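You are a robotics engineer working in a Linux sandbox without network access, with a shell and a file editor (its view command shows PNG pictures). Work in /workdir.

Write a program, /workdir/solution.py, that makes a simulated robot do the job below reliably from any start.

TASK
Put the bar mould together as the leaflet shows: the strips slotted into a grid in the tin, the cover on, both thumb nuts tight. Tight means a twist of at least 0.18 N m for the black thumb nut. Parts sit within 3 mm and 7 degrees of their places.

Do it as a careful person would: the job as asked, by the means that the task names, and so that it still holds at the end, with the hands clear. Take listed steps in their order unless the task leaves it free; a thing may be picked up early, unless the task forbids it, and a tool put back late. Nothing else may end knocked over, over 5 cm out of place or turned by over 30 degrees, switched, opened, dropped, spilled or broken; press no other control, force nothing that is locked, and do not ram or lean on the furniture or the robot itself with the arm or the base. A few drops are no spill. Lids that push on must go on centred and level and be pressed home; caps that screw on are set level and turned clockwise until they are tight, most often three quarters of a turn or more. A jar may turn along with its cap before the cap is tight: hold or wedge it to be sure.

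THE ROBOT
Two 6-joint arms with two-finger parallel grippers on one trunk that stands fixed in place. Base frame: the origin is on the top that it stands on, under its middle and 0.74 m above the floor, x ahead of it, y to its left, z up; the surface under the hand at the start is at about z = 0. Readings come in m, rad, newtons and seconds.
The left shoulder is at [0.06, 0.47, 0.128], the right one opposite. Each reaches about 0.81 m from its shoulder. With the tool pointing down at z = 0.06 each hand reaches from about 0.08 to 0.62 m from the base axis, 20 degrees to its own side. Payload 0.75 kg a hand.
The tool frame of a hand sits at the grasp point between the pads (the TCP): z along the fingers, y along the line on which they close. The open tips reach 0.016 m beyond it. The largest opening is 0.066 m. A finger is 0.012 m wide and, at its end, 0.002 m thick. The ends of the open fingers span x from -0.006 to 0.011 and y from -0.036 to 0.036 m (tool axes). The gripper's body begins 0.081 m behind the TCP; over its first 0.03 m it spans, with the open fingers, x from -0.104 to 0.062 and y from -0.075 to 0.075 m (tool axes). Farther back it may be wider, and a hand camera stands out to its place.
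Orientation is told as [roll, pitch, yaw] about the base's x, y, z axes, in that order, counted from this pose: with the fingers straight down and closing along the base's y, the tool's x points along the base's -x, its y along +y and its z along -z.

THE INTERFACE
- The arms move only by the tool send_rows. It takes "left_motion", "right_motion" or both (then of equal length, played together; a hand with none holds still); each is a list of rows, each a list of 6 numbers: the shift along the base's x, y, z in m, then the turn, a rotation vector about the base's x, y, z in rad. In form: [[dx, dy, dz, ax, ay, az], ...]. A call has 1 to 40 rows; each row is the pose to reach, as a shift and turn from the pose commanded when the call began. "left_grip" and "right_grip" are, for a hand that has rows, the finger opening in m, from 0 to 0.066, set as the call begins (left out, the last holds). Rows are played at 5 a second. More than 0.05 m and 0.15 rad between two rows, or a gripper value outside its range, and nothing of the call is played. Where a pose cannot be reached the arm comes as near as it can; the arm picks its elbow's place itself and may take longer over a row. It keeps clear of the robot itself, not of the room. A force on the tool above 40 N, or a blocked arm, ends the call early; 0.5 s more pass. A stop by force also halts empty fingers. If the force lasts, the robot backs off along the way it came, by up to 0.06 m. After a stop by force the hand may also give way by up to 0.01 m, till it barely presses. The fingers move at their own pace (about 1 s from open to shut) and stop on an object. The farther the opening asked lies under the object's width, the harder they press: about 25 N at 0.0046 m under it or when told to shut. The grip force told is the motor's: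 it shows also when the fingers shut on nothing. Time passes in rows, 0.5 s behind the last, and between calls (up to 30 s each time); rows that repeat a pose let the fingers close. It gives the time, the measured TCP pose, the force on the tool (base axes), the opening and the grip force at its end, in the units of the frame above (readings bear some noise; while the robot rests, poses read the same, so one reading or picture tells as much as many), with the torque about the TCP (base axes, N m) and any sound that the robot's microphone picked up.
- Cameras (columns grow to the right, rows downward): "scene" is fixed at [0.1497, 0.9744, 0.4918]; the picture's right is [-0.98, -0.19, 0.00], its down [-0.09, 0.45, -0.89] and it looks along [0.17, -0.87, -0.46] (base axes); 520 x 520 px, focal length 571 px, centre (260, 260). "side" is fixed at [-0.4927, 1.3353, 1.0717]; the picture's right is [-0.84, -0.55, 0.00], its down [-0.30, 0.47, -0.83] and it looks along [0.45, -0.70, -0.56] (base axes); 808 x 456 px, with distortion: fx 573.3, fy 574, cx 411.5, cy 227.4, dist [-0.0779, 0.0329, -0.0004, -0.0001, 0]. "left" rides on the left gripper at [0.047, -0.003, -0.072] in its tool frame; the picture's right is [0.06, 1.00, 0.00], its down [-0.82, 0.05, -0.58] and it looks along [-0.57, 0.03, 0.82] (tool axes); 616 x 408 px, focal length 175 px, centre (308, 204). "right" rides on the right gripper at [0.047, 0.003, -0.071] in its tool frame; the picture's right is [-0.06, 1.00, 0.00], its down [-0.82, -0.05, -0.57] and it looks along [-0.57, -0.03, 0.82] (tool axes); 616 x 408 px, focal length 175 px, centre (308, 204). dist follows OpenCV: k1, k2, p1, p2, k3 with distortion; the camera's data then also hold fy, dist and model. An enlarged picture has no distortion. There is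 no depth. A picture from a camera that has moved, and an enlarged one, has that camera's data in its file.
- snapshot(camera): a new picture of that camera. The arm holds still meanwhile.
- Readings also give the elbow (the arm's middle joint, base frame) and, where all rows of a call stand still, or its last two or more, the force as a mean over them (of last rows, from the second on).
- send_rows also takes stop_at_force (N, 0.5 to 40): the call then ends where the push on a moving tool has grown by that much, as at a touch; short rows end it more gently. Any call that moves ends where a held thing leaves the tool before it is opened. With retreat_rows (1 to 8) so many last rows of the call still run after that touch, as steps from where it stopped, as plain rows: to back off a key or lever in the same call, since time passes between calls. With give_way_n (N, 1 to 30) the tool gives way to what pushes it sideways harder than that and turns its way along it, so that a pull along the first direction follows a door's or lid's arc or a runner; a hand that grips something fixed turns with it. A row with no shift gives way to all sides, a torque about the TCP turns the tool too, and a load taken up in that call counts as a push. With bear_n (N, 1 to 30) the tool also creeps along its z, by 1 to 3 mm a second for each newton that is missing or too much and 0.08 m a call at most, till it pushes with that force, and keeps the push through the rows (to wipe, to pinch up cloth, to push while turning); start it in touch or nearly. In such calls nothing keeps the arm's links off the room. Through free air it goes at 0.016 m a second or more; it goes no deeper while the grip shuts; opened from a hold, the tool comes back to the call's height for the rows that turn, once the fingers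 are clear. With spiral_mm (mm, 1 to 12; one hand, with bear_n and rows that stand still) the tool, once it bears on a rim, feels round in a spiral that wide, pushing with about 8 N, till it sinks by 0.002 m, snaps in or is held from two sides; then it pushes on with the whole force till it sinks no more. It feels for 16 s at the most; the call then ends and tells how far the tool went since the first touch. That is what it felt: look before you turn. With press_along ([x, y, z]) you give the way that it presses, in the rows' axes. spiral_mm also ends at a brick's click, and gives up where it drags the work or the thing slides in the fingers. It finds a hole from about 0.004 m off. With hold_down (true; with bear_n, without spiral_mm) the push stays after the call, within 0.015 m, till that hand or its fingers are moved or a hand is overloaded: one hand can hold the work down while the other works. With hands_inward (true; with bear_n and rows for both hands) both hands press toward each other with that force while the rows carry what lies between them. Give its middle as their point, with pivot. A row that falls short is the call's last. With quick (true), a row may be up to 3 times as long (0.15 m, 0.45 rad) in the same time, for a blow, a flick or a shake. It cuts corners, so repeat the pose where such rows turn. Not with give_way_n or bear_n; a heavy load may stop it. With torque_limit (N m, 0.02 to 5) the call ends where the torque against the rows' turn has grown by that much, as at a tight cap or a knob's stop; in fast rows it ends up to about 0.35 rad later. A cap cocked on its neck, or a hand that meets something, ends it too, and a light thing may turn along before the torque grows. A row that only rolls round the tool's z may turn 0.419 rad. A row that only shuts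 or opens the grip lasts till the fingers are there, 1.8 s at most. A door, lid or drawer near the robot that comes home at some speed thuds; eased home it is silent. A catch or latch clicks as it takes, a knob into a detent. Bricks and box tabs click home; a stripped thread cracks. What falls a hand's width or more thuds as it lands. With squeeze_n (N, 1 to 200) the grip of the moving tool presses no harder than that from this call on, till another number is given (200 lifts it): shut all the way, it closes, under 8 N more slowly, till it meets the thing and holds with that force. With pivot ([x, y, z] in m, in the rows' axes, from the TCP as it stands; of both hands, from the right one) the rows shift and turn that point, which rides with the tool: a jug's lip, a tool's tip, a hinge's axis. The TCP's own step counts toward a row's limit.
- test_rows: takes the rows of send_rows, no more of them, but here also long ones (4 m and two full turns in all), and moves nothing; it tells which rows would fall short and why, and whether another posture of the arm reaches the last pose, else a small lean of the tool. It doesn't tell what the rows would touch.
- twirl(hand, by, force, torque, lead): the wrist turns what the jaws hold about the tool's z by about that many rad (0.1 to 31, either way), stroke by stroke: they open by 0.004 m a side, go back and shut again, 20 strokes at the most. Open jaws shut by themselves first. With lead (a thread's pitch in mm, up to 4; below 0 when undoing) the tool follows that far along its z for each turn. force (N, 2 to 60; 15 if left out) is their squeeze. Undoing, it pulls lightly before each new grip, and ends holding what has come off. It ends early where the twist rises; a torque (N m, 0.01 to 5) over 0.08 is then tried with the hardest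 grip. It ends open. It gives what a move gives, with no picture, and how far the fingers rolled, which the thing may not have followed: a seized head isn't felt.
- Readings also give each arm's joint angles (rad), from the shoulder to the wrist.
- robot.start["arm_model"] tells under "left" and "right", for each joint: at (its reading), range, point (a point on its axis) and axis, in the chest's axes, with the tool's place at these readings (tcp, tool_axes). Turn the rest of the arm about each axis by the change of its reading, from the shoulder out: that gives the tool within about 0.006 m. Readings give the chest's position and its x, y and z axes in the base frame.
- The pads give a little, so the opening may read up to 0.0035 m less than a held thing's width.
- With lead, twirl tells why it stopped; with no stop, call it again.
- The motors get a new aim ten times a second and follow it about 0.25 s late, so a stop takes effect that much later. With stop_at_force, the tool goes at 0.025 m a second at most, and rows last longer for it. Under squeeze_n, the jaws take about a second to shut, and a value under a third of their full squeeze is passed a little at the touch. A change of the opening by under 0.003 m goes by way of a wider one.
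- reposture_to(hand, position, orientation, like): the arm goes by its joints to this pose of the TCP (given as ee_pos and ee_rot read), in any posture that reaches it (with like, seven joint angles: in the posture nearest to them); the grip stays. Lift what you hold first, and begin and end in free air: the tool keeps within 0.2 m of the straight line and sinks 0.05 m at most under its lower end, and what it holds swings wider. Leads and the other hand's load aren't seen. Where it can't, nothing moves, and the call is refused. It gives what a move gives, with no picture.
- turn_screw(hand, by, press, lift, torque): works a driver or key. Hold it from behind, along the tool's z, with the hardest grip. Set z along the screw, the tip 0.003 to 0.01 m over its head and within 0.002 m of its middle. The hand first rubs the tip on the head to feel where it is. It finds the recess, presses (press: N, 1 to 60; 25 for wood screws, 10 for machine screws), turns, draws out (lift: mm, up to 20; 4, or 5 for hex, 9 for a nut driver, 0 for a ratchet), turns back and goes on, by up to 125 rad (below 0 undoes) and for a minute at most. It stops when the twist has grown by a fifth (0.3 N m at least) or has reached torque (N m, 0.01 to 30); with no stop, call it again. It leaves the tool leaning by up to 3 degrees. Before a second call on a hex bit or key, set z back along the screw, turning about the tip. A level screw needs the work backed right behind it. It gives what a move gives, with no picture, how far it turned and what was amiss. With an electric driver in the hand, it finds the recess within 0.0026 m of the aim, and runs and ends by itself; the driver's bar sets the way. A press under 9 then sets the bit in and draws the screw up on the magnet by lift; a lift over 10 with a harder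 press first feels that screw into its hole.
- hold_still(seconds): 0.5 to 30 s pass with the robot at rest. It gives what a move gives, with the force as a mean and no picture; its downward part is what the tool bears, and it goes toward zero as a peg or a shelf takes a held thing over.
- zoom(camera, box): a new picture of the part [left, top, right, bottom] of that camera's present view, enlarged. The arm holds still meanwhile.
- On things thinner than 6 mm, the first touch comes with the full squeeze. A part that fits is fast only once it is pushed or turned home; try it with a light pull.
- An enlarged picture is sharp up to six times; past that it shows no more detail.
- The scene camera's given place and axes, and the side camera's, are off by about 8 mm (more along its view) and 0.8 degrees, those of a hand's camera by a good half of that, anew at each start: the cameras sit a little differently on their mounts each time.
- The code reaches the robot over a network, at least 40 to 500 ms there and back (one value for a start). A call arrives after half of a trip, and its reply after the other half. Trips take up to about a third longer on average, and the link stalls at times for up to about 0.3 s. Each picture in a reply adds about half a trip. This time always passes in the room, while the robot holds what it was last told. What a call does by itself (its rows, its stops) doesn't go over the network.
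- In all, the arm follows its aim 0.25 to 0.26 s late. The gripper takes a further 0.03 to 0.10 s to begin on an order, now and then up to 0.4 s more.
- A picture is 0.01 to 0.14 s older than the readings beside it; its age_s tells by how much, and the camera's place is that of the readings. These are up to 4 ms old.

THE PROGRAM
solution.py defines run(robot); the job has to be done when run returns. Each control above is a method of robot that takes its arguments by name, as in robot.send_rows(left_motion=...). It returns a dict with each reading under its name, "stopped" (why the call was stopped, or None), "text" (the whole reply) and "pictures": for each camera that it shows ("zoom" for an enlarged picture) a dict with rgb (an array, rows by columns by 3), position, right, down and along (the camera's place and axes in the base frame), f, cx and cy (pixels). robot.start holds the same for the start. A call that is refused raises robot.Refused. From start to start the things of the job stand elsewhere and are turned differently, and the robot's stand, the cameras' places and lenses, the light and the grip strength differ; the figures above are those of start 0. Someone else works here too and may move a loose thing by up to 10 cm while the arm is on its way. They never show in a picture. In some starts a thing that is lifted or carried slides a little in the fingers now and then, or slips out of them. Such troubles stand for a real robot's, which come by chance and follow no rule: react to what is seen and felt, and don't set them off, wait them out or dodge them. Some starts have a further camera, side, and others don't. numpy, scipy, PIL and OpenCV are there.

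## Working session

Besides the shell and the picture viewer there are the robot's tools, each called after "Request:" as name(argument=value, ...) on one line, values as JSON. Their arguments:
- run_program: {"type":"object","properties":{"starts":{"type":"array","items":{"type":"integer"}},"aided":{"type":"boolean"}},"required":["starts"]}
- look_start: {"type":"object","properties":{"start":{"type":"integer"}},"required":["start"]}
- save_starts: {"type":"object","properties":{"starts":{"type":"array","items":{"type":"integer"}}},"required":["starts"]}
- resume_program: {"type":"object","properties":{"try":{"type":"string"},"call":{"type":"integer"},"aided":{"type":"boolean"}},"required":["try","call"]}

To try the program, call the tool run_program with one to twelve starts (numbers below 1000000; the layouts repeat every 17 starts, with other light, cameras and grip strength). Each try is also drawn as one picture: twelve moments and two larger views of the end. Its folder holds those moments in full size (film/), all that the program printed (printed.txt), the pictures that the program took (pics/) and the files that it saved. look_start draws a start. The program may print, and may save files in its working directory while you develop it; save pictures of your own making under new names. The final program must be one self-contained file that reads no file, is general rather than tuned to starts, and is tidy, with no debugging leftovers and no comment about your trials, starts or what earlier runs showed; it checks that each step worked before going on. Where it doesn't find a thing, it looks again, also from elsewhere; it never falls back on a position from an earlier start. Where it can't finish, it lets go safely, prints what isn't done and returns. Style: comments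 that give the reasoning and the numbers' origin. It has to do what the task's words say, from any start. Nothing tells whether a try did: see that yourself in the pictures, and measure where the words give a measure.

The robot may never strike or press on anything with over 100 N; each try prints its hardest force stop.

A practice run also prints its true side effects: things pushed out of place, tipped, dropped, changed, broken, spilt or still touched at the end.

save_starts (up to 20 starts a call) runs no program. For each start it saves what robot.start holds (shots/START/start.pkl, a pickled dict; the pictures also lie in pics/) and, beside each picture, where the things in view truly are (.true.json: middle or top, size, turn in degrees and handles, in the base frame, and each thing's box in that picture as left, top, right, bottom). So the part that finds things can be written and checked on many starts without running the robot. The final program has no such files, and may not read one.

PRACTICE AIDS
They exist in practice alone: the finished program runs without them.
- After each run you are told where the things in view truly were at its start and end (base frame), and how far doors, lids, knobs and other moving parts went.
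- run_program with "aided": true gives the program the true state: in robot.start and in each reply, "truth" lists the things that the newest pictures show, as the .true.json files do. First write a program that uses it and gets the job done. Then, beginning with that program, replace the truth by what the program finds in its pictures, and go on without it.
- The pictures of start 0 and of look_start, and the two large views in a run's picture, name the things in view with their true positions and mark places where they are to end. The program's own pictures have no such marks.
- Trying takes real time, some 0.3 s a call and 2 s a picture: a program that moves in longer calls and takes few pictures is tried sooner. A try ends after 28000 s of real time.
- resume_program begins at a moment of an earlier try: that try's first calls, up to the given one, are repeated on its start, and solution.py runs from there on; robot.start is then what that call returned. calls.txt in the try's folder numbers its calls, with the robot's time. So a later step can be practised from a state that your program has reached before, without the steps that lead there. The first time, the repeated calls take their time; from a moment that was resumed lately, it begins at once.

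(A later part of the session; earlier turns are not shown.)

```bash
cd /workdir; cat src/60_table.py src/65_loose.py
```

```text
# ---------------------------------------------------------------- the table, seen from above

CELL = 2 * MM
PLACES = np.mgrid[-0.1:0.7:CELL, -0.7:0.7:CELL].transpose(1, 2, 0)


def read_map(values, points):
    cells = (points[:, :2] - PLACES[0, 0]) / CELL
    return ndimage.map_coordinates(values, cells.T, order=1, mode="nearest")


def footprint(pose, half):
    """Which cells lie under a rectangle."""
    return np.all(np.abs((PLACES - pose[:2, 3]) @ upright((0, 0, 0), heading(pose))[:2, :2]) < half, -1)


def beside(edges, distance):
    return edges[:, :2] + distance * edges[:, 6:8]


class Table:
    """Maps made of the pictures that the empty hands took from high up."""

    def __init__(self):
        self.views = []

    def add(self, arm, picture):
        self.views = self.views[-20:] + [(arm, arm.angles, picture)]

    def maps(self, height):
        """How grey, how black and how taken each place is at that height, from 0 to 1.

        The newest picture counts, up to 45 degrees from straight down. Its greyest twentieth
        gives the colour cast. The table is about 0.4 redder than that and wood 0.6; wood and
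        tape are also yellower than the table, by 0.07 or more."""
        maps = np.multiply.outer([0.6, 0, 0.5], np.ones(PLACES.shape[:2])).astype(np.float32)
        for arm, angles, picture in self.views:
            camera = arm.camera(angles)
            rows, columns = np.nonzero(norm(PLACES - camera[:2, 3], axis=-1) < camera[2, 3] - height)
            points = np.c_[PLACES[rows, columns], np.full(len(rows), height)]
            pixels = picture.project(carry(inv(camera), points))
            shown = picture.inside(pixels)
            column, row = pixels[shown].round().astype(int).T
            smooth = cv2.GaussianBlur(picture.rgb, (0, 0), 1)
            rgb = smooth[row, column]
            grey = np.clip(1 - (redness(rgb) - np.percentile(redness(smooth), 5)) / 0.6, 0, 1)
            if np.any(grey < 0.6):
                yellow = np.log(rgb + 12) @ [-1, 2, -1]
                wood = yellow > np.percentile(yellow[grey < 0.6], 25) + 0.07
                black = grey * np.clip((130 - rgb.mean(1)) / 40, 0, 1)
                maps[:, rows[shown], columns[shown]] = grey, black, (grey > 0.77) | wood
        return maps

    def match(self, shape, welcome):
        """The pose at which a shape is most grey (or black) inside and least grey around."""
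        grey, black = (fft.rfft2(cv2.GaussianBlur(values, (0, 0), 1))
                       for values in self.maps(shape.height)[:2])

        def mean_at(points, yaw):
            kernel = np.zeros(PLACES.shape[:2], np.float32)
            cells = np.round(-points @ spin([0, 0, -yaw])[:2, :2] / CELL).astype(int)
            np.add.at(kernel, tuple(cells.T), 1 / len(points))
            return fft.rfft2(kernel)

        best, pose = shape.least, None
        for yaw in shape.yaws:
            score = welcome * fft.irfft2((black if shape.black else grey) * mean_at(shape.inside, yaw)
                                         - grey * mean_at(shape.outside, yaw))
            if score.max() > best:
                best = score.max()
                pose = upright([*PLACES.reshape(-1, 2)[score.argmax()], shape.origin], yaw)
        return pose

    def heights(self, things):
        """How high things may stand. What is none of these, or was not seen, is taken to rise
        steeply from its outline, which is on the safe side for the leaflet and the pillars."""
        taken = self.maps(0.0)[2] > 0
        known = np.zeros(taken.shape)
        for thing, height in things:
            taken &= ~footprint(thing.pose(), thing.half + 10 * MM)     # with its smear
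            known = np.maximum(known, height * footprint(thing.pose(), thing.half))
        taken = ndimage.binary_closing(ndimage.binary_opening(taken, iterations=2), iterations=3)
        unknown = taken * 0.02 + 4 * CELL * ndimage.distance_transform_edt(taken)
        return ndimage.maximum_filter(np.maximum(known, unknown), 5)


def clash(heights, points):
    """How deep these points lie in things, in centimetres added up; no point counts over 3."""
    return np.clip((read_map(heights, points) - np.maximum(points[:, 2], 0)) / 0.01, 0, 3).sum()


class Shape:
    """What Table.match looks for: points inside and around an outline at some height."""

    def __init__(self, inside, outside, height, origin, turn, least, black=False):
        self.inside, self.outside = np.vstack(inside), np.vstack(outside)
        self.height, self.origin, self.least, self.black = height, origin, least, black
        self.yaws = np.arange(0, turn, 3) * DEG


def plate_shape(edges, height):
    return Shape([beside(edges, -5 * MM), beside(edges, -10 * MM)],
                 [beside(edges, 6 * MM), beside(edges, 12 * MM)], height, height, 180, 0.25)


def rack_slot(number):
    """Where a strip stands in the rack's frame: the three long ones first."""
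    return frame([0, (3.5 - number) * RACK_PITCH, 0])


def rack_shape():
    """Grey bars, with wood between them and beyond their ends."""
    inside, outside = [], []
    for number, length in enumerate([LONG] * 3 + [SHORT] * 5):
        bar = np.arange(-length / 2, length / 2, 4 * MM)[1:, None] * [1, 0]
        ends = [[way * (length / 2 + beyond * MM), 0] for way in SIGNS for beyond in (8, 12, 16)]
        middle = rack_slot(number)[:2, 3]
        inside.append(middle + bar)
        outside += [middle + ends] + [middle + bar + [0, way * RACK_PITCH / 2] for way in SIGNS]
    return Shape(inside, outside, RACK_TOP - 8 * MM, RACK_TOP, 360, 0.1)


def nut_shape():
    def rings(*radii):
        return [circle(0, radius * MM, DARK, 24)[:, :2] for radius in radii]

    return Shape(rings(6, 10), rings(20, 24), 10 * MM, 0, 1, 0.3, black=True)
# ---------------------------------------------------------------- the parts, as the hands use them

HALF_TURNS = (0, np.pi)


def pinch(point, yaw=0.0, lean=0.0):
    """The hand pose that has the fingertips at this point; their middle is 3.5 mm off the axis."""
    return hand_pose(point, yaw, lean) @ frame([-3.5 * MM, 0, -FINGERTIP])


def hand_hull(opening):
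    """Points on the fingers and on the underside of the gripper's body (tool frame)."""
    fingers = [corner + share * (above - corner) for side in SIGNS for share in (0, 0.3, 0.6, 1)
               for corner, above in finger_corners(opening, side)[[[1, 0], [2, 3]], :]]
    body = np.mgrid[-104:62:5j, -75:75:5j, -81:-81:1j].reshape(3, -1).T * MM
    return np.vstack([fingers, body])


class Part(Thing):
    """Something to pick up and seat. Each kind says:

    grips     (dislike, hand pose in its frame)     seats    its poses in the tin's frame
    opening   to come down over it                  release  to let go of it
    widths    what the shut fingers may read        probes   the points that must meet the tin
    steps     heights over the seat: just clear of it, just in, and so on, to pressed home
    creep     how it may shift in the fingers between two pictures
    aside     from where the tin is seen past it    within   how well the probes are aimed
    """

    aside, within = (0, 0, 0), 0.8 * MM

    def miss(self, place):
        """How far each probe is from where it would be at that place."""
        return carry(self.pose(), self.probes) - carry(place, self.probes)


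class Strip(Part):
    opening, release, widths = 20 * MM, 12 * MM, (0.5 * MM, 4 * MM)
    steps = np.array([33, 22, 10, -2]) * MM
    creep = doubt(1, 0.2, 1, 0.1, 1, 0.2)

    def __init__(self, belief, number):
        length = LONG if number < 3 else SHORT
        super().__init__(belief, f"strip {number + 1}", strip_edges(length), (length / 2, MM))
        self.probes = [[way * length / 2, 0, -STRIP_HIGH] for way in SIGNS]
        if length == LONG:
            seat = upright([0, (1 - number) * PITCH, SEATED])
            # The lean shows more of the slots; next to the arm's base only an end can be had.
            holds = ((16, 20), (48, 0), (72, 0), (72, -20), (68, -32))
        else:
            seat = upright([(number - 5) * PITCH, 0, SEATED], np.pi / 2)
            holds = ((16, 0),)      # between two long strips, so that the fingers fit into a cell
        self.seats = [seat @ upright((0, 0, 0), yaw) for yaw in HALF_TURNS]
        self.grips = [(rank, upright((0, 0, 0), yaw) @ pinch([-off * MM, 0, -12 * MM], 0, lean * DEG))
                      for rank, (off, lean) in enumerate(holds) for yaw in HALF_TURNS]


class Cover(Part):
    opening, release, widths = 40 * MM, 40 * MM, (11 * MM, 18 * MM)
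    steps = np.array([STUD_HIGH + 3 * MM, 11 * MM, -4 * MM])
    creep = doubt(1, 0.3, 1, 0.5, 1, 0.3)
    probes = [[way * STUD, 0, -PLATE] for way in SIGNS]
    seats = [upright([0, 0, PLATE], yaw) for yaw in HALF_TURNS]
    grips = [(abs(lean) / 8, pinch([0, 0, HANDLE_TOP - 16 * MM], yaw, lean * DEG))
             for lean in (0, -12, 12, -24) for yaw in HALF_TURNS]
    aside = (-60 * MM, 30 * MM, 0)

    def __init__(self, belief):
        super().__init__(belief, "the cover", cover_edges(), COVER_HALF,
                         plate_shape(box_edges(COVER_HALF, 0, PLATE, METAL), PLATE))


class Nut(Part):
    opening, release, widths = 42 * MM, 42 * MM, (23 * MM, 28.5 * MM)
    steps = np.array([STUD_HIGH - PLATE - THREAD + 3 * MM, -1.5 * MM])
    creep = doubt(0.7, 0.7, 0.7, 0.5, 1, 0.1)
    probes, within = [[0, 0, 0]], 0.6 * MM
    # The pads lie on the lobes, 10 mm up, and the tool's axis goes through the nut's middle.
    grips = [(abs(lean) / 5, hand_pose([0, 0, 10 * MM], yaw * DEG, lean * DEG)
              @ frame([0, 0, 6 * MM - FINGERTIP])) for lean in (0, -20, 20) for yaw in range(0, 360, 15)]

    def __init__(self, belief, number):
        super().__init__(belief, f"thumb nut {number + 1}", nut_edges(), [NUT_WIDE / 2] * 2,
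                         nut_shape())
        self.seats = [upright([SIGNS[number] * STUD, 0, PLATE + THREAD], yaw * DEG)
                      for yaw in range(0, 360, 30)]
```

```bash
cd /workdir; cat src/70_job.py
```

```text
# ---------------------------------------------------------------- the job

LOOKOUTS = ((0.33, 0.17), (0.33, 0.43), (0.16, 0.25), (0.3, -0.05), (0.4, -0.2), (0.2, -0.25),
            (0.45, 0.1), (0.18, 0.08), (0.33, -0.43))       # places on the table to look at
GUESSED = doubt(8, 8, 25, 5, 5, 3)      # a match in the maps, as the camera has it
ON_TABLE = doubt(40, 40, 0.4, 0.1, 0.1, 10)
JOSTLED = doubt(0.4, 0.4, 0, 0, 0, 0.15)        # the tin has a millimetre of play in its nest
TOLERANCE = 2.5 * MM
WOUND = 2.8                     # the wrist's reading at the start of a stroke
TIGHT = 0.3                     # N m; 0.18 is asked, and the wrist's friction may read as 0.1


class Job:
    def __init__(self, robot):
        self.belief = belief = Belief()
        self.arms = [Arm(robot, side, belief) for side in ("left", "right")]
        self.near = self.landmark = self.held = None
        self.table, self.lookouts = Table(), -1
        self.tin = Thing(belief, "the tin", tin_edges(), NEST_HALF, plate_shape(tin_edges(), RIM))
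        self.strips = [Strip(belief, number) for number in range(8)]
        self.cover = Cover(belief)
        self.nuts = [Nut(belief, number) for number in range(2)]
        self.rack = Thing(belief, "the rack", np.vstack(
            [placed(rack_slot(number), strip.edges) for number, strip in enumerate(self.strips)]),
            RACK_HALF, rack_shape())
        self.left_to_do = [*self.strips, self.cover, *self.nuts]

    # ---- looking

    def use(self, arm):
        """One arm works at a time; the other waits high up on its own side."""
        for other in self.arms:
            if other is not arm and norm(gap(other.pose(), other.home)[:3]) > 0.06:
                other.travel(other.home)

    def survey(self, point, arm=None):
        """Add a picture from over this place to the maps."""
        if arm is None:
            arm = min(self.arms, key=lambda arm: arm.distance(point) - 0.1 * (arm is self.near))
            if self.landmark and not arm.calibrated:    # the tin ties the two arms together
                self.survey(self.tin.pose()[:3, 3], arm)
        self.use(arm)
        outward = (point[:2] - arm.shoulder[:2]) / arm.distance(point)
        # The camera looks ahead of the hand; keep within reach and off the trunk's pole.
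        x, y = arm.shoulder[:2] + outward * np.clip(arm.distance(point) - 0.04, 0.24, 0.48)
        arm.travel(hand_pose([max(x, 0.2), y, 0.22], np.arctan2(outward[1], outward[0])), WIDE_OPEN)
        picture = arm.look()
        self.table.add(arm, picture)
        if self.landmark:
            arm.see(picture, self.landmark, least=0.7)
        return arm, picture

    def find(self, thing):
        """Look at the best match in the maps from above and fit it; else look from elsewhere."""
        for _ in range(2):
            welcome = np.ones(PLACES.shape[:2])
            if self.landmark:   # the other job's kit lies farther off
                welcome = np.exp(-norm(PLACES - self.tin.pose()[:2, 3], axis=-1) ** 2) \
                    * ~footprint(self.tin.pose(), TIN_HALF)
            for _ in LOOKOUTS:
                for _ in range(3):
                    guess = self.table.match(thing.shape, welcome)
                    if guess is None:
                        break
                    arm, picture = self.survey(guess[:3, 3])
                    again = self.table.match(thing.shape, welcome * footprint(guess, 0.04))
                    if again is not None:
                        thing.put(again, ON_TABLE)
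                        if arm.see(picture, thing, least=0.75, guessed=GUESSED):
                            return arm
                        welcome = welcome * (1 - 0.5 * footprint(again, 0.03))
                self.lookouts += 1
                self.survey(np.array(LOOKOUTS[self.lookouts % len(LOOKOUTS)]))
        raise Trouble(f"{thing.name} was not found")

    def set_up(self):
        """Find the tin, learn the arm's errors by looking at it from several sides, find the rack."""
        self.find(self.tin)
        self.landmark, middle = self.tin, self.tin.pose()[:3, 3]
        self.near = arm = min(self.arms, key=lambda arm: arm.distance(middle))
        self.use(arm)
        for yaw, lean, height in ((0, 0, 0.09), (90, 20, 0.1), (-60, 15, 0.12)):
            arm.travel(hand_pose(middle + [0, 0, height], np.sign(arm.shoulder[1]) * yaw * DEG,
                                 lean * DEG), WIDE_OPEN)
            arm.see(arm.look(), self.tin)
        self.find(self.rack)
        for number, strip in enumerate(self.strips):
            strip.put(self.rack.pose() @ rack_slot(number), doubt(1.5, 1, 0.5, 1, 0.2, 0.4), self.rack)

    # ---- planning

    def heights(self, part):
        return self.table.heights([(self.tin, RIM + STUD_HIGH), (self.rack, RACK_TOP), (part, 0)])

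    def plan(self, arm, part, places):
        """The best grip, and the best of the places, that the arm gets through with."""
        heights = None if isinstance(part, Strip) else self.heights(part)

        def dislike(hand):
            if not arm.reaches(hand):
                return np.inf
            wrist = abs(arm.posture(hand)[5])
            return 0.3 * wrist + (heights is not None and clash(heights, carry(hand, hand_hull(part.opening))))

        self.use(arm)
        options = [(rank + dislike(part.pose() @ grip), grip) for rank, grip in part.grips]
        for cost, grip in sorted(options, key=lambda option: option[0]):
            if cost < np.inf and arm.can(part.pose() @ grip):
                ends = [(rank + dislike(pose @ grip), pose, place) for rank, pose, place in places]
                for cost, pose, place in sorted(ends, key=lambda end: end[0])[:4]:
                    if cost < np.inf and arm.can(part.pose() @ grip, pose @ grip):
                        return grip, place
        return None

    def bare_places(self, part):
        """Free places on the table from which the near arm could take the part, best first."""
        heights, start = self.heights(part), part.pose()
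        area = np.mgrid[-1:1:17j, -1:1:9j, 0:0:1j].reshape(3, -1).T * np.r_[part.half + 12 * MM, 0]
        turns = range(-90, 91, 15) if part is self.cover else [0]
        places = []
        for x, y in np.mgrid[0.16:0.42:0.02, -0.2:0.2:0.02].reshape(2, -1).T:
            for turn in turns:
                pose = upright([x, y, part.shape.origin], heading(start) + turn * DEG)
                if self.near.distance(pose[:3, 3]) < 0.64 and not clash(heights, carry(pose, area)):
                    way = sum(clash(heights, carry(raised(shifted(start, gap(start, pose) * share), 0.09), area))
                              for share in (0.25, 0.5, 0.75))
                    stretch = max(arm.distance(pose[:3, 3]) for arm in self.arms)
                    places.append((50 * stretch + abs(turn) / 90 + way, pose, pose))
        places.sort(key=lambda place: place[0])
        return list(islice((place for place in places
                            if any(self.near.reaches(place[1] @ grip) for _, grip in part.grips)), 12))

    # ---- handling

    def pick(self, arm, part, grip):
        """Come down on the part, looking on the way, since someone may have moved it."""
        arm.travel(raised(part.pose() @ grip, 85 * MM), part.opening)
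        for height, step in ((28 * MM, 15 * MM), (0, 5 * MM), (None, None)):
            self.belief.fade(part, 1, doubt(0.5, 0.5, 0, 0, 0, 0.2))
            if not arm.see(arm.look(), part, least=0.5):
                raise Trouble(f"{part.name} is not where it was")
            if step:
                arm.go(raised(part.pose() @ grip, height), step)
        arm.grip(0)
        # The pads draw the part into their plane; within it the part stays as it stood.
        off = untwist(inv(arm.pose()) @ part.pose() @ grip) * [1, 0, 1, 0, 1, 0]
        part.put(arm.pose() @ twist(off) @ inv(grip), np.maximum(part.creep, doubt(0, 0.4, 0, 0.4, 0, 0.5)), arm)
        self.held = part
        if part is self.cover:      # a quarter of a kilogram
            self.belief.renew(arm.load, [0.015] * 4 + [0])
        arm.go(raised(arm.pose(), 28 * MM), step=8 * MM)
        arm.go(aloft(arm.pose()))
        self.check_hold(arm, part)

    def check_hold(self, arm, part):
        """See how the part lies in the fingers now, and the tin beyond it."""
        if not part.widths[0] < arm.opening < part.widths[1]:
            raise Trouble(f"{part.name} is not in the fingers")
        if isinstance(part, Strip):
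            picture = arm.look([81, 0, 535, 301])
            note(arm, picture, part, 'held')
        else:
            picture = arm.look()
            self.belief.fade(part, 1, part.creep)
            arm.see(picture, part, least=0.4)
            arm.hide(picture, part)
        arm.see(picture, self.landmark, least=0.5)

    def lower(self, arm, part, place, aside, within):
        """Bring the held part over place() and down into it, step by step."""
        def goal(height):
            return raised(place(), height) @ inv(part.local())

        clear, *steps = part.steps
        arm.travel(shifted(goal(clear + 25 * MM), aside))
        self.check_hold(arm, part)
        arm.go(goal(clear + 20 * MM))
        for _ in range(3):
            arm.approach(goal(clear), carry(part.local(), part.probes), within)
            self.check_hold(arm, part)
            if norm(part.miss(raised(place(), clear)) * [1, 1, 0.4], axis=1).max() < 2 * within:
                break
        for height in steps:
            arm.go(goal(height), step=3 * MM, touching=True)
            if part.miss(raised(place(), max(height, 0)))[:, 2].mean() > 4 * MM:
                raise Trouble(f"{part.name} does not go in")

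    def let_go(self, arm, part, pose, carrier=None):
        arm.grip(part.release)
        self.belief.renew(arm.load, [0] * 5)
        self.held = None
        part.put(pose, doubt(1.5, 1.5, 2, 1, 1, 0.5), carrier)
        arm.go(raised(arm.pose(), 30 * MM), step=8 * MM)

    def relay(self, part):
        """The far arm brings a part to where the near arm reaches it."""
        arm = next(arm for arm in self.arms if arm is not self.near)
        for lookout in ((0.3, 0.03), (0.22, -0.1)):
            self.survey(np.array(lookout))
        plan = self.plan(arm, part, self.bare_places(part))
        if plan is None:
            raise Trouble(f"no arm gets {part.name} to the tin")
        grip, place = plan
        self.pick(arm, part, grip)
        self.lower(arm, part, lambda: place, (0, 0, 0), 3 * MM)
        self.let_go(arm, part, place)
        self.survey(place[:3, 3])

    def seat(self, part):
        arm, tin = self.near, self.tin
        for _ in range(3):
            if part.shape:
                self.find(part)
            plan = self.plan(arm, part, [(0, tin.pose() @ seat, seat) for seat in part.seats])
            if plan:
                break
            if not part.shape:
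                raise Trouble('no grip')
            self.relay(part)
        else:
            raise Trouble(f"no arm gets {part.name} to the tin")
        grip, seat = plan
        self.pick(arm, part, grip)
        self.lower(arm, part, lambda: tin.pose() @ seat, part.aside, part.within)
        self.let_go(arm, part, tin.pose() @ seat, tin)
        self.belief.fade(tin, 1, JOSTLED)
        if part is self.cover:
            self.landmark = part
        if part not in self.nuts:
            arm.go(raised(arm.pose(), 50 * MM))
        picture = arm.look()
        if part is not self.landmark:
            arm.see(picture, self.landmark)
        if isinstance(part, Strip):
            note(arm, picture, part, 'seated')
            arm.see(picture, part)
            along = heading(arm.pose() @ frame(axes=FINGERS_DOWN))
            arm.go(hand_pose(carry(upright(part.pose()[:3, 3], along), [0.0, -np.sign(part.local()[:2, 3].sum() + 1e-3) * 0 + 0.045, 0.085]), along), grip=WIDE_OPEN)
            picture = arm.look()
            arm.see(picture, self.landmark)
            note(arm, picture, part, 'aside')
            arm.see(picture, part)
            return
        if part is self.cover:
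            closeups(self, arm)
        if not arm.see(picture, part) or norm(part.miss(tin.pose() @ seat), axis=1).max() > TOLERANCE:
            raise Trouble(f"{part.name} does not sit in its place")

    def tighten(self, nut):
        """Run the nut down lightly and fast; do the last turn slowly, with the hardest grip."""
        arm, stops = self.near, 0
        for _ in range(25):
            arm.roll(WOUND, 0.3)
            picture = arm.look()
            self.belief.fade(nut, 1, doubt(0.3, 0.3, 0.7, 0.2, 0.2, 0))
            if not arm.see(picture, nut):
                raise Trouble(f"{nut.name} is not on its stud")
            height = nut.local()[2, 3] - PLATE
            centred = hand_pose(nut.pose()[:3, 3] + [0, 0, 4 * MM + FINGERTIP], heading(arm.pose() @ frame(axes=FINGERS_DOWN)))
            for _ in range(3):
                if np.abs(gap(centred, arm.pose()) / [1.5, 1.5, 1.5, 30, 30, 1e3]).max() > MM:
                    arm.go(centred, step=5 * MM)
            last = stops or height < 1.6 * LEAD
            arm.grip(0, 200 if last else 15)
            if not nut.widths[0] < arm.opening < nut.widths[1]:
                raise Trouble(f"{nut.name} is not in the fingers")
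            if last:
                step = 0.03 if stops > 1 else 0.06
                stopped = arm.roll(arm.angles[5] - 39 * step, step, torque_limit=TIGHT)
            else:
                stopped = arm.roll(-WOUND, 0.3, LEAD * WOUND / np.pi, torque_limit=0.22)
            turned = WOUND - arm.angles[5]
            arm.grip(nut.release)
            stops = max(stops, last) + 1 if stopped else 0
            if stops > 2 and turned < 0.5 and height < 1.5 * MM:
                arm.go(raised(arm.pose(), 30 * MM), step=8 * MM)
                return
        raise Trouble(f"{nut.name} does not get tight")

    def back_off(self):
        for arm in self.arms:
            if arm.pose()[2, 3] < TRAVEL:
                arm.go(aloft(arm.pose()), step=8 * MM)

    def put_in(self, part):
        for attempt in range(3):
            try:
                self.seat(part)
                if part in self.nuts:
                    self.tighten(part)
                return
            except Trouble as trouble:
                print(trouble)
                self.back_off()
                if self.held or part.carrier is self.tin:
                    raise
        raise Trouble("gave up")


def run(robot):
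    job = Job(robot)
    try:
        job.set_up()
        while job.left_to_do:
            job.put_in(job.left_to_do[0])
            print(job.left_to_do.pop(0).name, "is in place")
    except Trouble as trouble:
        print(f"Stopped: {trouble}. Not done:", ", ".join(part.name for part in job.left_to_do))
    job.use(None)
```

```bash
cd /workdir; cat dev/wrap.py dev/lib.py
```

```text
import pickle,time,traceback,os
np.set_printoptions(precision=2,suppress=True,linewidth=200)
LOG=[];OUT=open('trace.txt','w');OVER=[]
def say(*a): print('#%d'%(len(LOG)-1),*a,file=OUT,flush=True)
class Rec:
    def __init__(s,robot): s.r=robot; s.start=robot.start; s.Refused=robot.Refused; s.truth=[]; s.clock=0; s.keep('start',{},robot.start)
    def keep(s,name,kw,r):
        d={k:v for k,v in r.items() if k!='pictures'}
        d['pictures']={c:{k:v for k,v in p.items() if k!='rgb'} for c,p in r.get('pictures',{}).items()}
        LOG.append((name,kw,d))
        s.clock=r.get('clock',s.clock)
        if r.get('truth'): s.truth=r['truth']
        if r.get('stopped'): say('STOPPED',name,r['stopped'])
        odd=[l for l in r.get('text','').split('\n') if not l.startswith(('clock','left_','right_','chest','left joints','right joints','taken','1.5','stopped')) and 'times; it has' not in l and l.strip() and 'every row' not in l]
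        if odd and name!='start': say('TEXT',name,' | '.join(odd)[:600])
    def __getattr__(s,name):
        def f(**kw):
            r=getattr(s.r,name)(**kw); s.keep(name,kw,r); return r
        return f
def _draw(picture,E,T,good):
    if not hasattr(picture,'marks'): picture.marks=[];picture.call=len(LOG)-1;OVER.append(picture)
    picture.marks.append((picture.project(carry(T,outline(E,inv(T)[:3,3])[:,:3])),good))
def _flush(keep=0):
    while len(OVER)>keep:
        p=OVER.pop(0);im=np.clip(p.rgb,0,255).astype(np.uint8)
        for px,good in p.marks:
            for u,g in zip(px,good):
                if abs(u).max()<4000: cv2.circle(im,tuple(int(x) for x in u*16),12,(0,255,0) if g else (255,0,0),-1,cv2.LINE_AA,4)
        cv2.imwrite('ov%04d.jpg'%p.call,im[:,:,::-1],[1,92])
_Fit=Fit.__init__;LAST=[None]
def _Fit2(s,*a): _Fit(s,*a);LAST[0]=s
Fit.__init__=_Fit2
def true_of(robot,thing):
    key={'st':'slotted','th':'thumb'}.get(thing.name[:2]) if not thing.name.startswith('the ') else {'the cover':'cover','the tin':'tin'}.get(thing.name)
    if not key or not robot.truth: return ''
    c=carry(thing.pose(),[0,0,{'slotted':-.015,'thumb':.008,'cover':.014,'tin':-.009}[key]])
    T=[t for t in robot.truth if key in t['name'] and (key!='tin' or 'cover' not in t['name'])]
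    if not T: return ''
    t=min(T,key=lambda t:norm(t['centre']-c))
    return 'TRUE-B %s yaw %.1f tilt %s/%.1f'%(((t['centre']-c)*1000).round(1),(t['yaw']-heading(thing.pose())/DEG+90)%180-90,t['tilt'],np.arccos(min(thing.pose()[2,2],1))/DEG)
_see=Arm.see
def _see2(s,picture,thing,*a,**k):
    ok=_see(s,picture,thing,*a,**k);f=LAST[0];E=thing.edges
    cr=E[:,9]==CREASE
    say('see',s.side[0],thing.name,'OK' if ok else 'NO','%d/%d'%(f.good.sum(),f.shown.sum()),'cr %d/%d'%(f.good[cr].sum(),f.shown[cr].sum()) if cr.any() else '','HELD' if thing.carrier is s else '','tw',(f.twist*1000).round(1),'st',(s.belief[thing]*1000).round(1),true_of(s.robot,thing))
    _draw(picture,E,f.pose,f.good);_flush(1);return ok
Arm.see=_see2
def _trace(cls,name,show=lambda r:r):
    f=getattr(cls,name)
    def g(s,*a,**k):
        if cls is Job: say('>>>',name,*[x.name for x in a if isinstance(x,Thing)],'clock',s.arms[0].robot.clock)
        r=f(s,*a,**k)
        if show: say(name,'->',show(r))
        return r
    setattr(cls,name,g)
_p=lambda P:None if P is None else ((P[:3,3]*1000).round(1),round(heading(P)/DEG))
_trace(Arm,'can');_trace(Table,'match',_p);_trace(Job,'plan',lambda r:r and (_p(r[0]),np.arccos(-r[0][2,2]).round(2),_p(r[1])));_trace(Job,'bare_places',lambda r:[(round(x[0],1),_p(x[1])) for x in r[:4]])
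for _n in ('find','pick','lower','let_go','relay','tighten','back_off'): _trace(Job,_n,None)
_roll=Arm.roll
def _roll2(s,*a,**k):
    p=s.pose();r=_roll(s,*a,**k);say('roll',a,k,r,'q6 %.2f'%s.angles[5],'w',s.opening,'T',s.reply[s.side+'_torque'],'moved',gap(p,s.pose())[:3]*1000);return r
Arm.roll=_roll2
_seat=Job.put_in
def _seat2(s,part):
    checkpoint(s,part.name.replace(' ','_'));return _seat(s,part)
Job.put_in=_seat2
_T=Trouble.__init__
def _T2(s,*a):
    _T(s,*a)
    if 'does not reach' not in a[0]: say('TROUBLE',*a)
Trouble.__init__=_T2
_go=Arm.go
def _go2(s,goal,*a,**k):
    r=_go(s,goal,*a,**k);say('go',s.side[0],goal[:3,3]*1000,'off',gap(goal,s.pose())*1000,'F',s.reply[s.side+'_force'],'w',s.opening);return r
Arm.go=_go2
_grip=Arm.grip
def _grip2(s,o,*a,**k):
    r=_grip(s,o,*a,**k);say('grip',s.side[0],o,'w',s.opening,s.reply[s.side+'_finger_force']);return r
Arm.grip=_grip2
def tr(robot,name):
    for t in robot.truth:
        if name in t['name']: say('   truth',t['name'],t['centre'],t['yaw'],t['tilt'],t['foot_top_z'])
_run=globals().get('run')
def run(robot):
    robot=Rec(robot);t0=time.time()
    try: (globals().get('experiment') or _run)(robot)
    except Exception:
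        say(traceback.format_exc());print(traceback.format_exc()[-700:])
    finally:
        _flush();pickle.dump(LOG,open('log.pkl','wb'));print('calls',len(LOG),'real %.0f'%(time.time()-t0))
class _P(pickle.Pickler):
    def persistent_id(s,o):
        if isinstance(o,Rec): return 'robot'
        if isinstance(o,type) and globals().get(o.__name__) is o and o.__name__ in('Job','Arm','Belief','Thing','Chain','Strip','Cover','Nut','Part','Table','Shape','Picture'): return o.__name__
def checkpoint(job,name):
    import copy,gzip
    views=job.table.views;small=[]
    for a,q,p in views:
        p=copy.copy(p);p.rgb=cv2.imencode('.jpg',p.rgb.astype(np.uint8),[1,95])[1];p.hidden=cv2.imencode('.png',p.hidden)[1];p.__dict__.pop('marks',0);small.append((a,q,p))
    job.table.views=small
    with open('ck_%s.pkl'%name,'wb') as f: _P(f).dump((job,len(LOG)-1))
    job.table.views=views;say('CHECKPOINT',name)
def restore(robot,path):
    class U(pickle.Unpickler):
        def persistent_load(s,i): return robot if i=='robot' else globals()[i]
    job=U(open(path,'rb')).load()[0]
    for a,q,p in job.table.views: p.rgb=cv2.imdecode(p.rgb,1).astype(np.float32);p.hidden=cv2.imdecode(p.hidden,0)
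    return job

NOTES=[]
def note(arm,picture,part,what):
    NOTES.append(dict(call=len(LOG)-1,what=what,name=part.name,rel=inv(arm.camera())@part.pose(),camera=arm.camera(),hand=arm.pose(),tin=inv(arm.camera())@part.carrier.pose(),opening=arm.opening,hidden=cv2.imencode('.png',picture.hidden)[1],f=picture.f,centre=picture.centre,truth=arm.robot.truth))
    say('note',what,part.name,true_of(arm.robot,part));pickle.dump(NOTES,open('notes.pkl','wb'))
def closeups(job,A):
    A.see(A.look(),job.cover)
    for sg in(1,-1):
        P=carry(job.tin.pose(),[sg*STUD,0,.008]);A.go(hand_pose(P+[.02,0,.07],0,0),grip=.05);A.see(A.look(),job.cover)
        c=carry(inv(A.camera()),P);u=c[:2]/c[2]*175.4+[308,204];w=103
        box=np.round(np.r_[u-[w/2,w/3.02],u+[w/2,w/3.02]]);p=A.look([int(b) for b in box]);note(A,p,job.cover,'stud');A.go(aloft(A.pose()))
"""dev: load src/*.py into one namespace"""
import glob,sys,os,pickle,json
_root=os.path.dirname(os.path.dirname(os.path.abspath(__file__)))
for _f in sorted(glob.glob(_root+'/src/*.py')):
    exec(compile(open(_f).read(),_f,'exec'),globals())
np.set_printoptions(precision=4,suppress=True,linewidth=170)
def loadpic(f):
    d=json.load(open(f.replace('.png','.json')))
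    d={k:(np.array(v) if isinstance(v,list) else v) for k,v in d.items()}
    d['rgb']=cv2.imread(f)[:,:,::-1].copy();d['file']=f
    return d
def loadrun(d):
    """log entries with rgb put back"""
    L=pickle.load(open(d+'/log.pkl','rb'))
    files=sorted(f for f in glob.glob(d+'/pics/*.png') if not f.split('/')[-1].startswith('000_'))
    for c,p in L[0][2]['pictures'].items(): p['rgb']=cv2.imread(d+'/pics/000_%s.png'%c)[:,:,::-1].copy()
    k=0
    for n,kw,r in L[1:]:
        for c,p in r.get('pictures',{}).items():
            p['rgb']=cv2.imread(files[k])[:,:,::-1].copy();p['file']=files[k];k+=1
    return L
def overlay(picture,items,sc=1,gamma=1.0):
    """items: (edges, pose in camera, good or None)"""
    im=(np.clip(picture.rgb/255,0,1)**gamma*255).astype(np.uint8)
    if sc!=1: im=cv2.resize(im,None,fx=sc,fy=sc,interpolation=cv2.INTER_CUBIC if sc>1 else cv2.INTER_AREA)
    for E,T,good in items:
        px=picture.project(carry(T,outline(E,inv(T)[:3,3])[:,:3]))
        for i,u in enumerate(px):
            if abs(u).max()<4000:
                c=(255,255,0) if good is None else (0,255,0) if good[i] else (255,0,0)
                cv2.circle(im,tuple(int(x) for x in((u+.5)*sc-.5)*16),16,c,-1,cv2.LINE_AA,4)
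    return im
def tile(ims,out,cols=2):
    ims=list(ims);h=max(i.shape[0] for i in ims);w=max(i.shape[1] for i in ims)
    ims=[np.pad(i,((0,h-i.shape[0]),(0,w-i.shape[1]),(0,0))) for i in ims]
    while len(ims)%cols: ims.append(ims[0]*0)
    cv2.imwrite(out,np.vstack([np.hstack(ims[i:i+cols]) for i in range(0,len(ims),cols)])[:,:,::-1])
class Replay:
    """serves logged pictures"""
    def __init__(s,L): s.start=L[0][2];s.L=L;s.queue=[]
    def zoom(s,**kw): return s.queue.pop(0)
    snapshot=zoom
def truth_pose(t):
    return upright(t['centre'],t['yaw']*DEG)
def restore(path,robot=None):
    class U(pickle.Unpickler):
        def persistent_load(s,i): return robot if i=='robot' else globals()[i]
    return U(open(path,'rb')).load()[0]
def aspicture(v):
    p=Picture.__new__(Picture);p.rgb=v['rgb'].astype(np.float32);p.hidden=v['hidden'].copy();p.f=v['f'];p.centre=v['centre'];p.size=np.array(p.rgb.shape[1::-1]);return p
```

```bash
cd /workdir; ls runs | tail -12; ls runs/022_start146 | head -20; grep -v '^#[0-9]* go ' runs/022_start146/trace.txt | awk '/CHECKPOINT the_cover/{p=1} p' | cut -c1-220
```

```text
020_start122
020_start126
020_start129
021_start129
022_start136
022_start137
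022_start139
022_start141
022_start143
022_start146
022_start147
022_start150
calls.txt
ck_strip_1.pkl
ck_strip_2.pkl
ck_strip_3.pkl
ck_strip_4.pkl
ck_strip_5.pkl
ck_strip_6.pkl
ck_strip_7.pkl
ck_strip_8.pkl
ck_the_cover.pkl
film
film.png
log.pkl
notes.pkl
ov0005.jpg
ov0007.jpg
ov0009.jpg
ov0011.jpg
ov0013.jpg
ov0015.jpg
#272 CHECKPOINT the_cover
#272 >>> find the cover clock 415.1
#272 match -> None
#274 see l the tin OK 196/198   tw [-0.2  0.5  0.6 -3.8 -0.2 -1.7] st [ 9.5 10.4 -0.1 -2.4  0.7 -4.4] TRUE-B [ 8.3 -0.5  0.1] yaw 0.2 tilt 0/0.1
#274 match -> None
#276 see l the tin OK 77/83   tw [-0.4 -0.6  0.3 -1.1  0.4  0.8] st [ 9.2 10.6 -0.1 -2.3  0.6 -4.4] 
#276 match -> (array([270., -48.,   2.]), 15)
#278 see l the tin OK 73/77   tw [-0.1  0.1  0.3 -0.1 -0.1  0.5] st [ 9.1 10.7 -0.1 -2.3  0.6 -4.5] 
#278 match -> (array([270., -48.,   2.]), 15)
#278 see l the cover OK 240/275   tw [-0.8 -0.1 -0.3 -0.  -0.2  7.8] st [-0.8 -0.2 -0.1 -0.1 -0.   7.7] TRUE-B [ 9.8 -0.6  0.1] yaw 0.6 tilt 0/0.0
#278 >>> plan the cover clock 426.8
#279 can -> True
#280 can -> True
#280 plan -> ((array([-3.5,  0. , 30.5]), 180), np.float64(0.42), (array([0., 0., 2.]), 180))
#280 >>> pick the cover clock 426.8
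#282 see l the cover OK 199/199   tw [ 0.7 -0.5 -1.3  1.2 -1.2  0. ] st [-0.5 -0.8 -0.1 -0.3 -0.2  7.6] TRUE-B [ 9.3 -0.1  0.1] yaw 0.6 tilt 0/0.0
#284 see l the cover OK 176/176   tw [ 0.4 -0.  -0.1  0.2 -0.5 -0.2] st [-0.3 -0.9 -0.1 -0.3 -0.4  7.3] TRUE-B [ 9.1 -0.1  0.1] yaw 0.6 tilt 0/0.0
#286 see l the cover OK 152/157   tw [ 0.5  0.  -0.4  0.4  0.5 -0.3] st [ 0.  -0.9 -0.2 -0.3 -0.5  6.9] TRUE-B [ 8.7 -0.1  0.2] yaw 0.6 tilt 0/0.0
#287 grip l 0 w 0.0156 33.6
#290 see l the cover OK 87/114  HELD tw [-2.9  0.2  0.1 -1.2 -3.8  1.2] st [-2.9  0.2  0.1 -1.2 -3.9  1.2] TRUE-B [11.7 -0.   1.1] yaw 0.2 tilt 1/0.9
#290 see l the tin NO 19/35   tw [-0.4 -0.6 -1.9  0.8 -3.1 -0.4] st [ 8.7 10.5  0.1 -2.6  1.  -4.9] 
#290 >>> lower the cover clock 445.0
#294 see l the cover OK 65/114  HELD tw [ 0.  -0.1  0.1  5.4 -2.1  0.6] st [-2.8  0.1  0.1  4.1 -6.   1.7] TRUE-B [ 8.1 -3.5 -0.2] yaw 0.5 tilt 0/0.7
#294 see l the tin NO 29/35   tw [-0.1 -0.1  0.2 -0.3  0.8  0.7] st [ 8.7 10.5  0.1 -2.6  1.  -4.9] TRUE-B [ 8.5  0.3 -0.1] yaw 0.3 tilt 0/0.2
#302 see l the cover OK 80/114  HELD tw [ 0.  -0.1 -0.1 -1.7  0.6 -2.8] st [-2.8  0.   0.   2.5 -5.4 -0.8] TRUE-B [ 8.3 -2.7 -0.5] yaw 0.5 tilt 0/0.1
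#302 see l the tin NO 0/0   tw [0. 0. 0. 0. 0. 0.] st [ 8.7 10.5  0.1 -2.6  1.  -4.9] TRUE-B [ 8.5  0.3 -0.1] yaw 0.3 tilt 0/0.2
#303 TROUBLE the cover does not go in
#303 >>> back_off clock 469.5
```

```bash
cd /workdir; for s in 136 137 139 141 143 146 147 150; do echo == $s; grep -E 'note (held|seated)' runs/022_start$s/trace.txt | awk '{print $3,$5,$0}' | sed -E 's/^(held|seated) ([0-9]).*TRUE-B/\1 \2/' | awk '{k=$1 $2; if(k!=l){printf "\n%s",$0} else {$1="";$2="";printf " |%s",$0}; l=k}' | sed -E 's/yaw//g; s/tilt/t/g; s/ +/ /g' | cut -c1-170; echo; done | head -80
```

```text
== 136

held 1 [-6. -1.8 1. ] 0.1 t 0/0.2 | [-7.6 -2.5 0. ] -0.3 t 1/0.2 | [-8.3 -2.5 0.3] -0.1 t 0/0.2
seated 1 [-7.3 -4.1 -0.3] -0.4 t 0/0.1
held 2 [-6. -5.9 1. ] -0.8 t 1/0.8 | [-12.3 -7.4 -4.2] -0.3 t 2/0.2 | [-12. -7.3 -3.4] -0.1 t 1/0.1
seated 2 [-11.4 -6.6 -0.3] -1.0 t 0/0.1
held 3 [-6.4 -6. 0.3] -1.2 t 1/0.9 | [-11.2 -7.7 -0.1] -1.3 t 0/0.1 | [-11.4 -7.3 0.2] -1.0 t 0/0.3
seated 3 [-10.1 -8.4 -0.4] -1.0 t 0/0.2

== 137

held 1 [2.7 1. 0.7] -0.1 t 0/0.4 | [ 1.9 1.4 -0.8] -0.1 t 0/0.2 | [1.8 1. 0. ] -0.0 t 0/0.1
seated 1 [ 2. 0.8 -0.1] 0.0 t 0/0.1
held 2 [3.1 0.7 1.3] -0.0 t 1/0.6 | [ 2. 1. -0.1] 0.2 t 1/0.5 | [2.7 0.8 0.1] 0.2 t 0/0.2
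seated 2 [ 2.8 1.2 -0.1] 0.1 t 0/0.1
held 3 [3.1 1.3 1.2] 0.5 t 0/0.3 | [2.6 0.6 0.5] 0.2 t 1/0.6 | [2.3 1.2 0.6] 0.3 t 0/0.3
seated 3 [ 3.2 2.2 -0.2] 0.2 t 0/0.1
held 4 [2.3 0.4 1.2] 0.1 t 1/0.5 | [ 1.4 -0.5 0.7] 0.1 t 0/0.3 | [ 1.2 -0.3 1. ] -0.0 t 0/0.4
seated 4 [ 0.9 0. -0.3] -0.2 t 0/0.1
held 5 [ 2.7 -0.6 1.3] 0.0 t 1/0.5 | [ 1. -1.1 0.6] -0.1 t 0/0.4 | [ 0.9 -1. 0.8] 0.1 t 0/0.3
seated 5 [ 1. -1.1 -0.2] -0.2 t 0/0.1
held 6 [ 3. -0.7 0.8] -0.1 t 0/0.4 | [ 1.1 -1.4 0. ] -0.3 t 0/0.4 | [ 1.3 -0.4 0.7] -0.3 t 0/0.1
seated 6 [ 1. -1. -0.2] 89.7 t 0/0.1
held 7 [ 2.4 -0.9 0.3] 0.3 t 1/0.8 | [ 2. -0.6 0.7] -0.2 t 0/0.1 | [ 1.7 -1.5 0.2] -0.2 t 0/0.2
seated 7 [ 1.4 -1. -0.2] -0.3 t 0/0.1
held 8 [ 3.3 -0.3 0.7] -0.1 t 1/0.9 | [ 1.8 -0.6 0.3] -0.3 t 0/0.1 | [ 1.1 -1.1 0.5] -0.2 t 0/0.2
seated 8 [ 1.7 -0.6 -0.2] -0.2 t 0/0.1

== 139

held 1 [-2.9 -5.5 1.1] -0.2 t 0/0.3 | [-6.7 -6.4 0.3] -0.5 t 0/0.2 | [-8.3 -9.1 0.6] -1.1 t 0/0.1
seated 1 [-7.9 -6.9 -0.2] -0.8 t 0/0.1
held 2 [-4. -8.5 0.3] -0.8 t 0/0.2 | [-10.7 -11.7 0.2] -1.5 t 1/0.9 | [-9.4 -9.8 0.3] -1.1 t 0/0.1
seated 2 [-8.8 -9.5 -0.3] -1.1 t 0/0.1
held 3 [-3.1 -8.2 0.1] -1.4 t 1/0.8 | [ -9.5 -10.3 -2.8] -1.1 t 2/0.4 | [ -9.9 -10.8 -2.3] -0.9 t 1/0.1
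seated 3 [ -8.9 -10.1 -0.3] -1.1 t 0/0.1
held 4 [-3.3 -8.8 0.2] -0.7 t 0/0.2 | [-10.7 -10. 1. ] -1.0 t 1/0.6 | [-9.5 -9. 0.8] -0.9 t 1/0.3
seated 4 [-9.5 -8.3 -0.2] -0.9 t 0/0.1
held 5 [-3.5 -8.7 0.4] -0.7 t 1/0.6 | [-9.8 -8.9 -2.5] -0.6 t 4/0.4 | [-9.3 -8.8 -0.8] -0.9 t 1/0.5
seated 5 [-9.4 -9.6 -0.2] -1.0 t 0/0.1
held 6 [-3.9 -9.8 1.1] -0.9 t 0/0.3 | [-9. -8.7 0.6] -0.8 t 1/0.5 | [-8.8 -9.1 0.8] -0.8 t 0/0.1
seated 6 [-8.7 -8.4 -0.3] -1.0 t 0/0.1
held 7 [ -3.2 -10.9 1.1] -1.3 t 0/0.3 | [-8.2 -8.9 -0.3] -1.1 t 1/0.5 | [-8.7 -9.3 0.4] -1.2 t 0/0.2
seated 7 [-8.3 -8.8 -0.3] -1.0 t 0/0.1
held 8 [ -3.8 -10.8 0.7] -0.6 t 1/1.4 | [-7.8 -9.2 -2.1] -1.0 t 3/0.4 | [-7.8 -9. -2.8] -1.0 t 3/0.3
seated 8 [-7.2 -9.6 -0.3] -0.1 t 0/0.2

== 141

held 1 [-4.9 3.3 0.4] 0.7 t 0/0.7 | [-2. 4.5 0.5] 0.6 t 1/0.2 | [-1.4 4.6 0.5] 0.9 t 1/0.1
seated 1 [-1.9 4.5 -0.1] 0.9 t 0/0.1
held 2 [-5. 4.5 0.4] 1.1 t 1/0.3 | [-1.2 5.6 0.6] 2.1 t 1/0.8 | [-1.7 4.9 -0.1] 1.2 t 1/0.2
seated 2 [-1. 5.2 -0.1] 0.9 t 0/0.1
held 3 [-5. 5. 0.1] 1.3 t 1/1.2 | [-1. 5.9 0.6] 1.2 t 0/0.0 | [-0.8 5.2 0.1] 0.8 t 0/0.2
seated 3 [-0.3 5.4 -0.2] 1.0 t 0/0.1
held 4 [-4.4 5.3 0.3] 1.0 t 1/0.6 | [-0.8 3.8 0.9] 0.9 t 1/0.6 | [-1.5 4.5 1.2] 0.8 t 0/0.1
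seated 4 [-1.8 5.4 -0.1] 0.8 t 0/0.1
held 5 [ -4.5 9.5 -10.9] 1.8 t 25/0.6 | [ -5.9 4.3 -11.3] 1.5 t 25/0.5 | [-3.2 3.7 -8.8] 0.7 t 17/0.2
seated 5 [-1.5 3.5 -0.1] 0.7 t 1/0.1
held 6 [-4.6 5.5 0.9] 1.1 t 0/0.2 | [-2.3 4.7 0.9] 0.7 t 1/0.4 | [-2.6 3.9 1. ] 0.9 t 0/0.2
seated 6 [-2.3 3.8 -0.1] -89.4 t 0/0.1
held 7 [-5. 5.6 -0.1] 0.8 t 1/0.7 | [-3.5 3.6 0. ] 0.7 t 0/0.3 | [-2.7 3.4 0.7] 0.4 t 0/0.2
seated 7 [-3.2 3.4 -0.1] 0.6 t 0/0.1
held 8 [-5.5 5.4 0.8] 0.5 t 1/0.6 | [-3.2 4.3 0.2] 0.4 t 1/0.6 | [-3.8 3.4 0.6] 0.5 t 0/0.1
seated 8 [-3.9 3.3 -0.2] 0.4 t 0/0.1

== 143

held 1 [-3.5 5.6 0.5] 1.0 t 1/0.4 | [-0.9 6.6 0.5] 1.1 t 0/0.2 | [-1.6 5.1 0.6] 0.6 t 0/0.3
seated 1 [-2.4 5.8 -0.1] 0.2 t 0/0.1
held 2 [-3.5 3.6 0.1] -0.5 t 0/0.4 | [-4.2 4. 0.7] 0.0 t 0/0.0 | [-3.8 4.1 0.4] 0.1 t 0/0.3
seated 2 [-5.8 2. -0.1] -0.3 t 0/0.1
held 3 [-4.3 1.5 -0.3] -0.6 t 0/0.3 | [-7.8 0.8 0.7] -0.2 t 0/0.3 | [-11.2 -3.1 -0. ] -1.0 t 0/0.2
seated 3 [-10.2 -1.2 -0.2] -0.8 t 0/0.2
held 4 [-5.2 -1.6 0.9] -0.8 t 0/0.4 | [-12.8 -2.5 1.1] -1.0 t 0/0.2 | [-13.6 -3.8 0.9] -0.9 t 0/0.2
seated 4 [-13.2 -3.1 0. ] -1.2 t 0/0.2
held 5 [-5.7 -2.6 0.4] -1.2 t 0/0.2 | [-12.5 -2.5 1.5] -1.2 t 0/0.1 | [-12.3 -2.7 1.2] -1.1 t 0/0.4
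seated 5 [-12.7 -3.1 0. ] -1.2 t 0/0.2
held 6 [-5.4 -3.6 -0.3] -1.0 t 0/0.0 | [-11.6 -3.3 1.4] -1.2 t 0/0.3 | [-11.7 -3.3 0.3] -1.4 t 0/0.2
seated 6 [-11.7 -3. -0. ] 88.8 t 0/0.2
```

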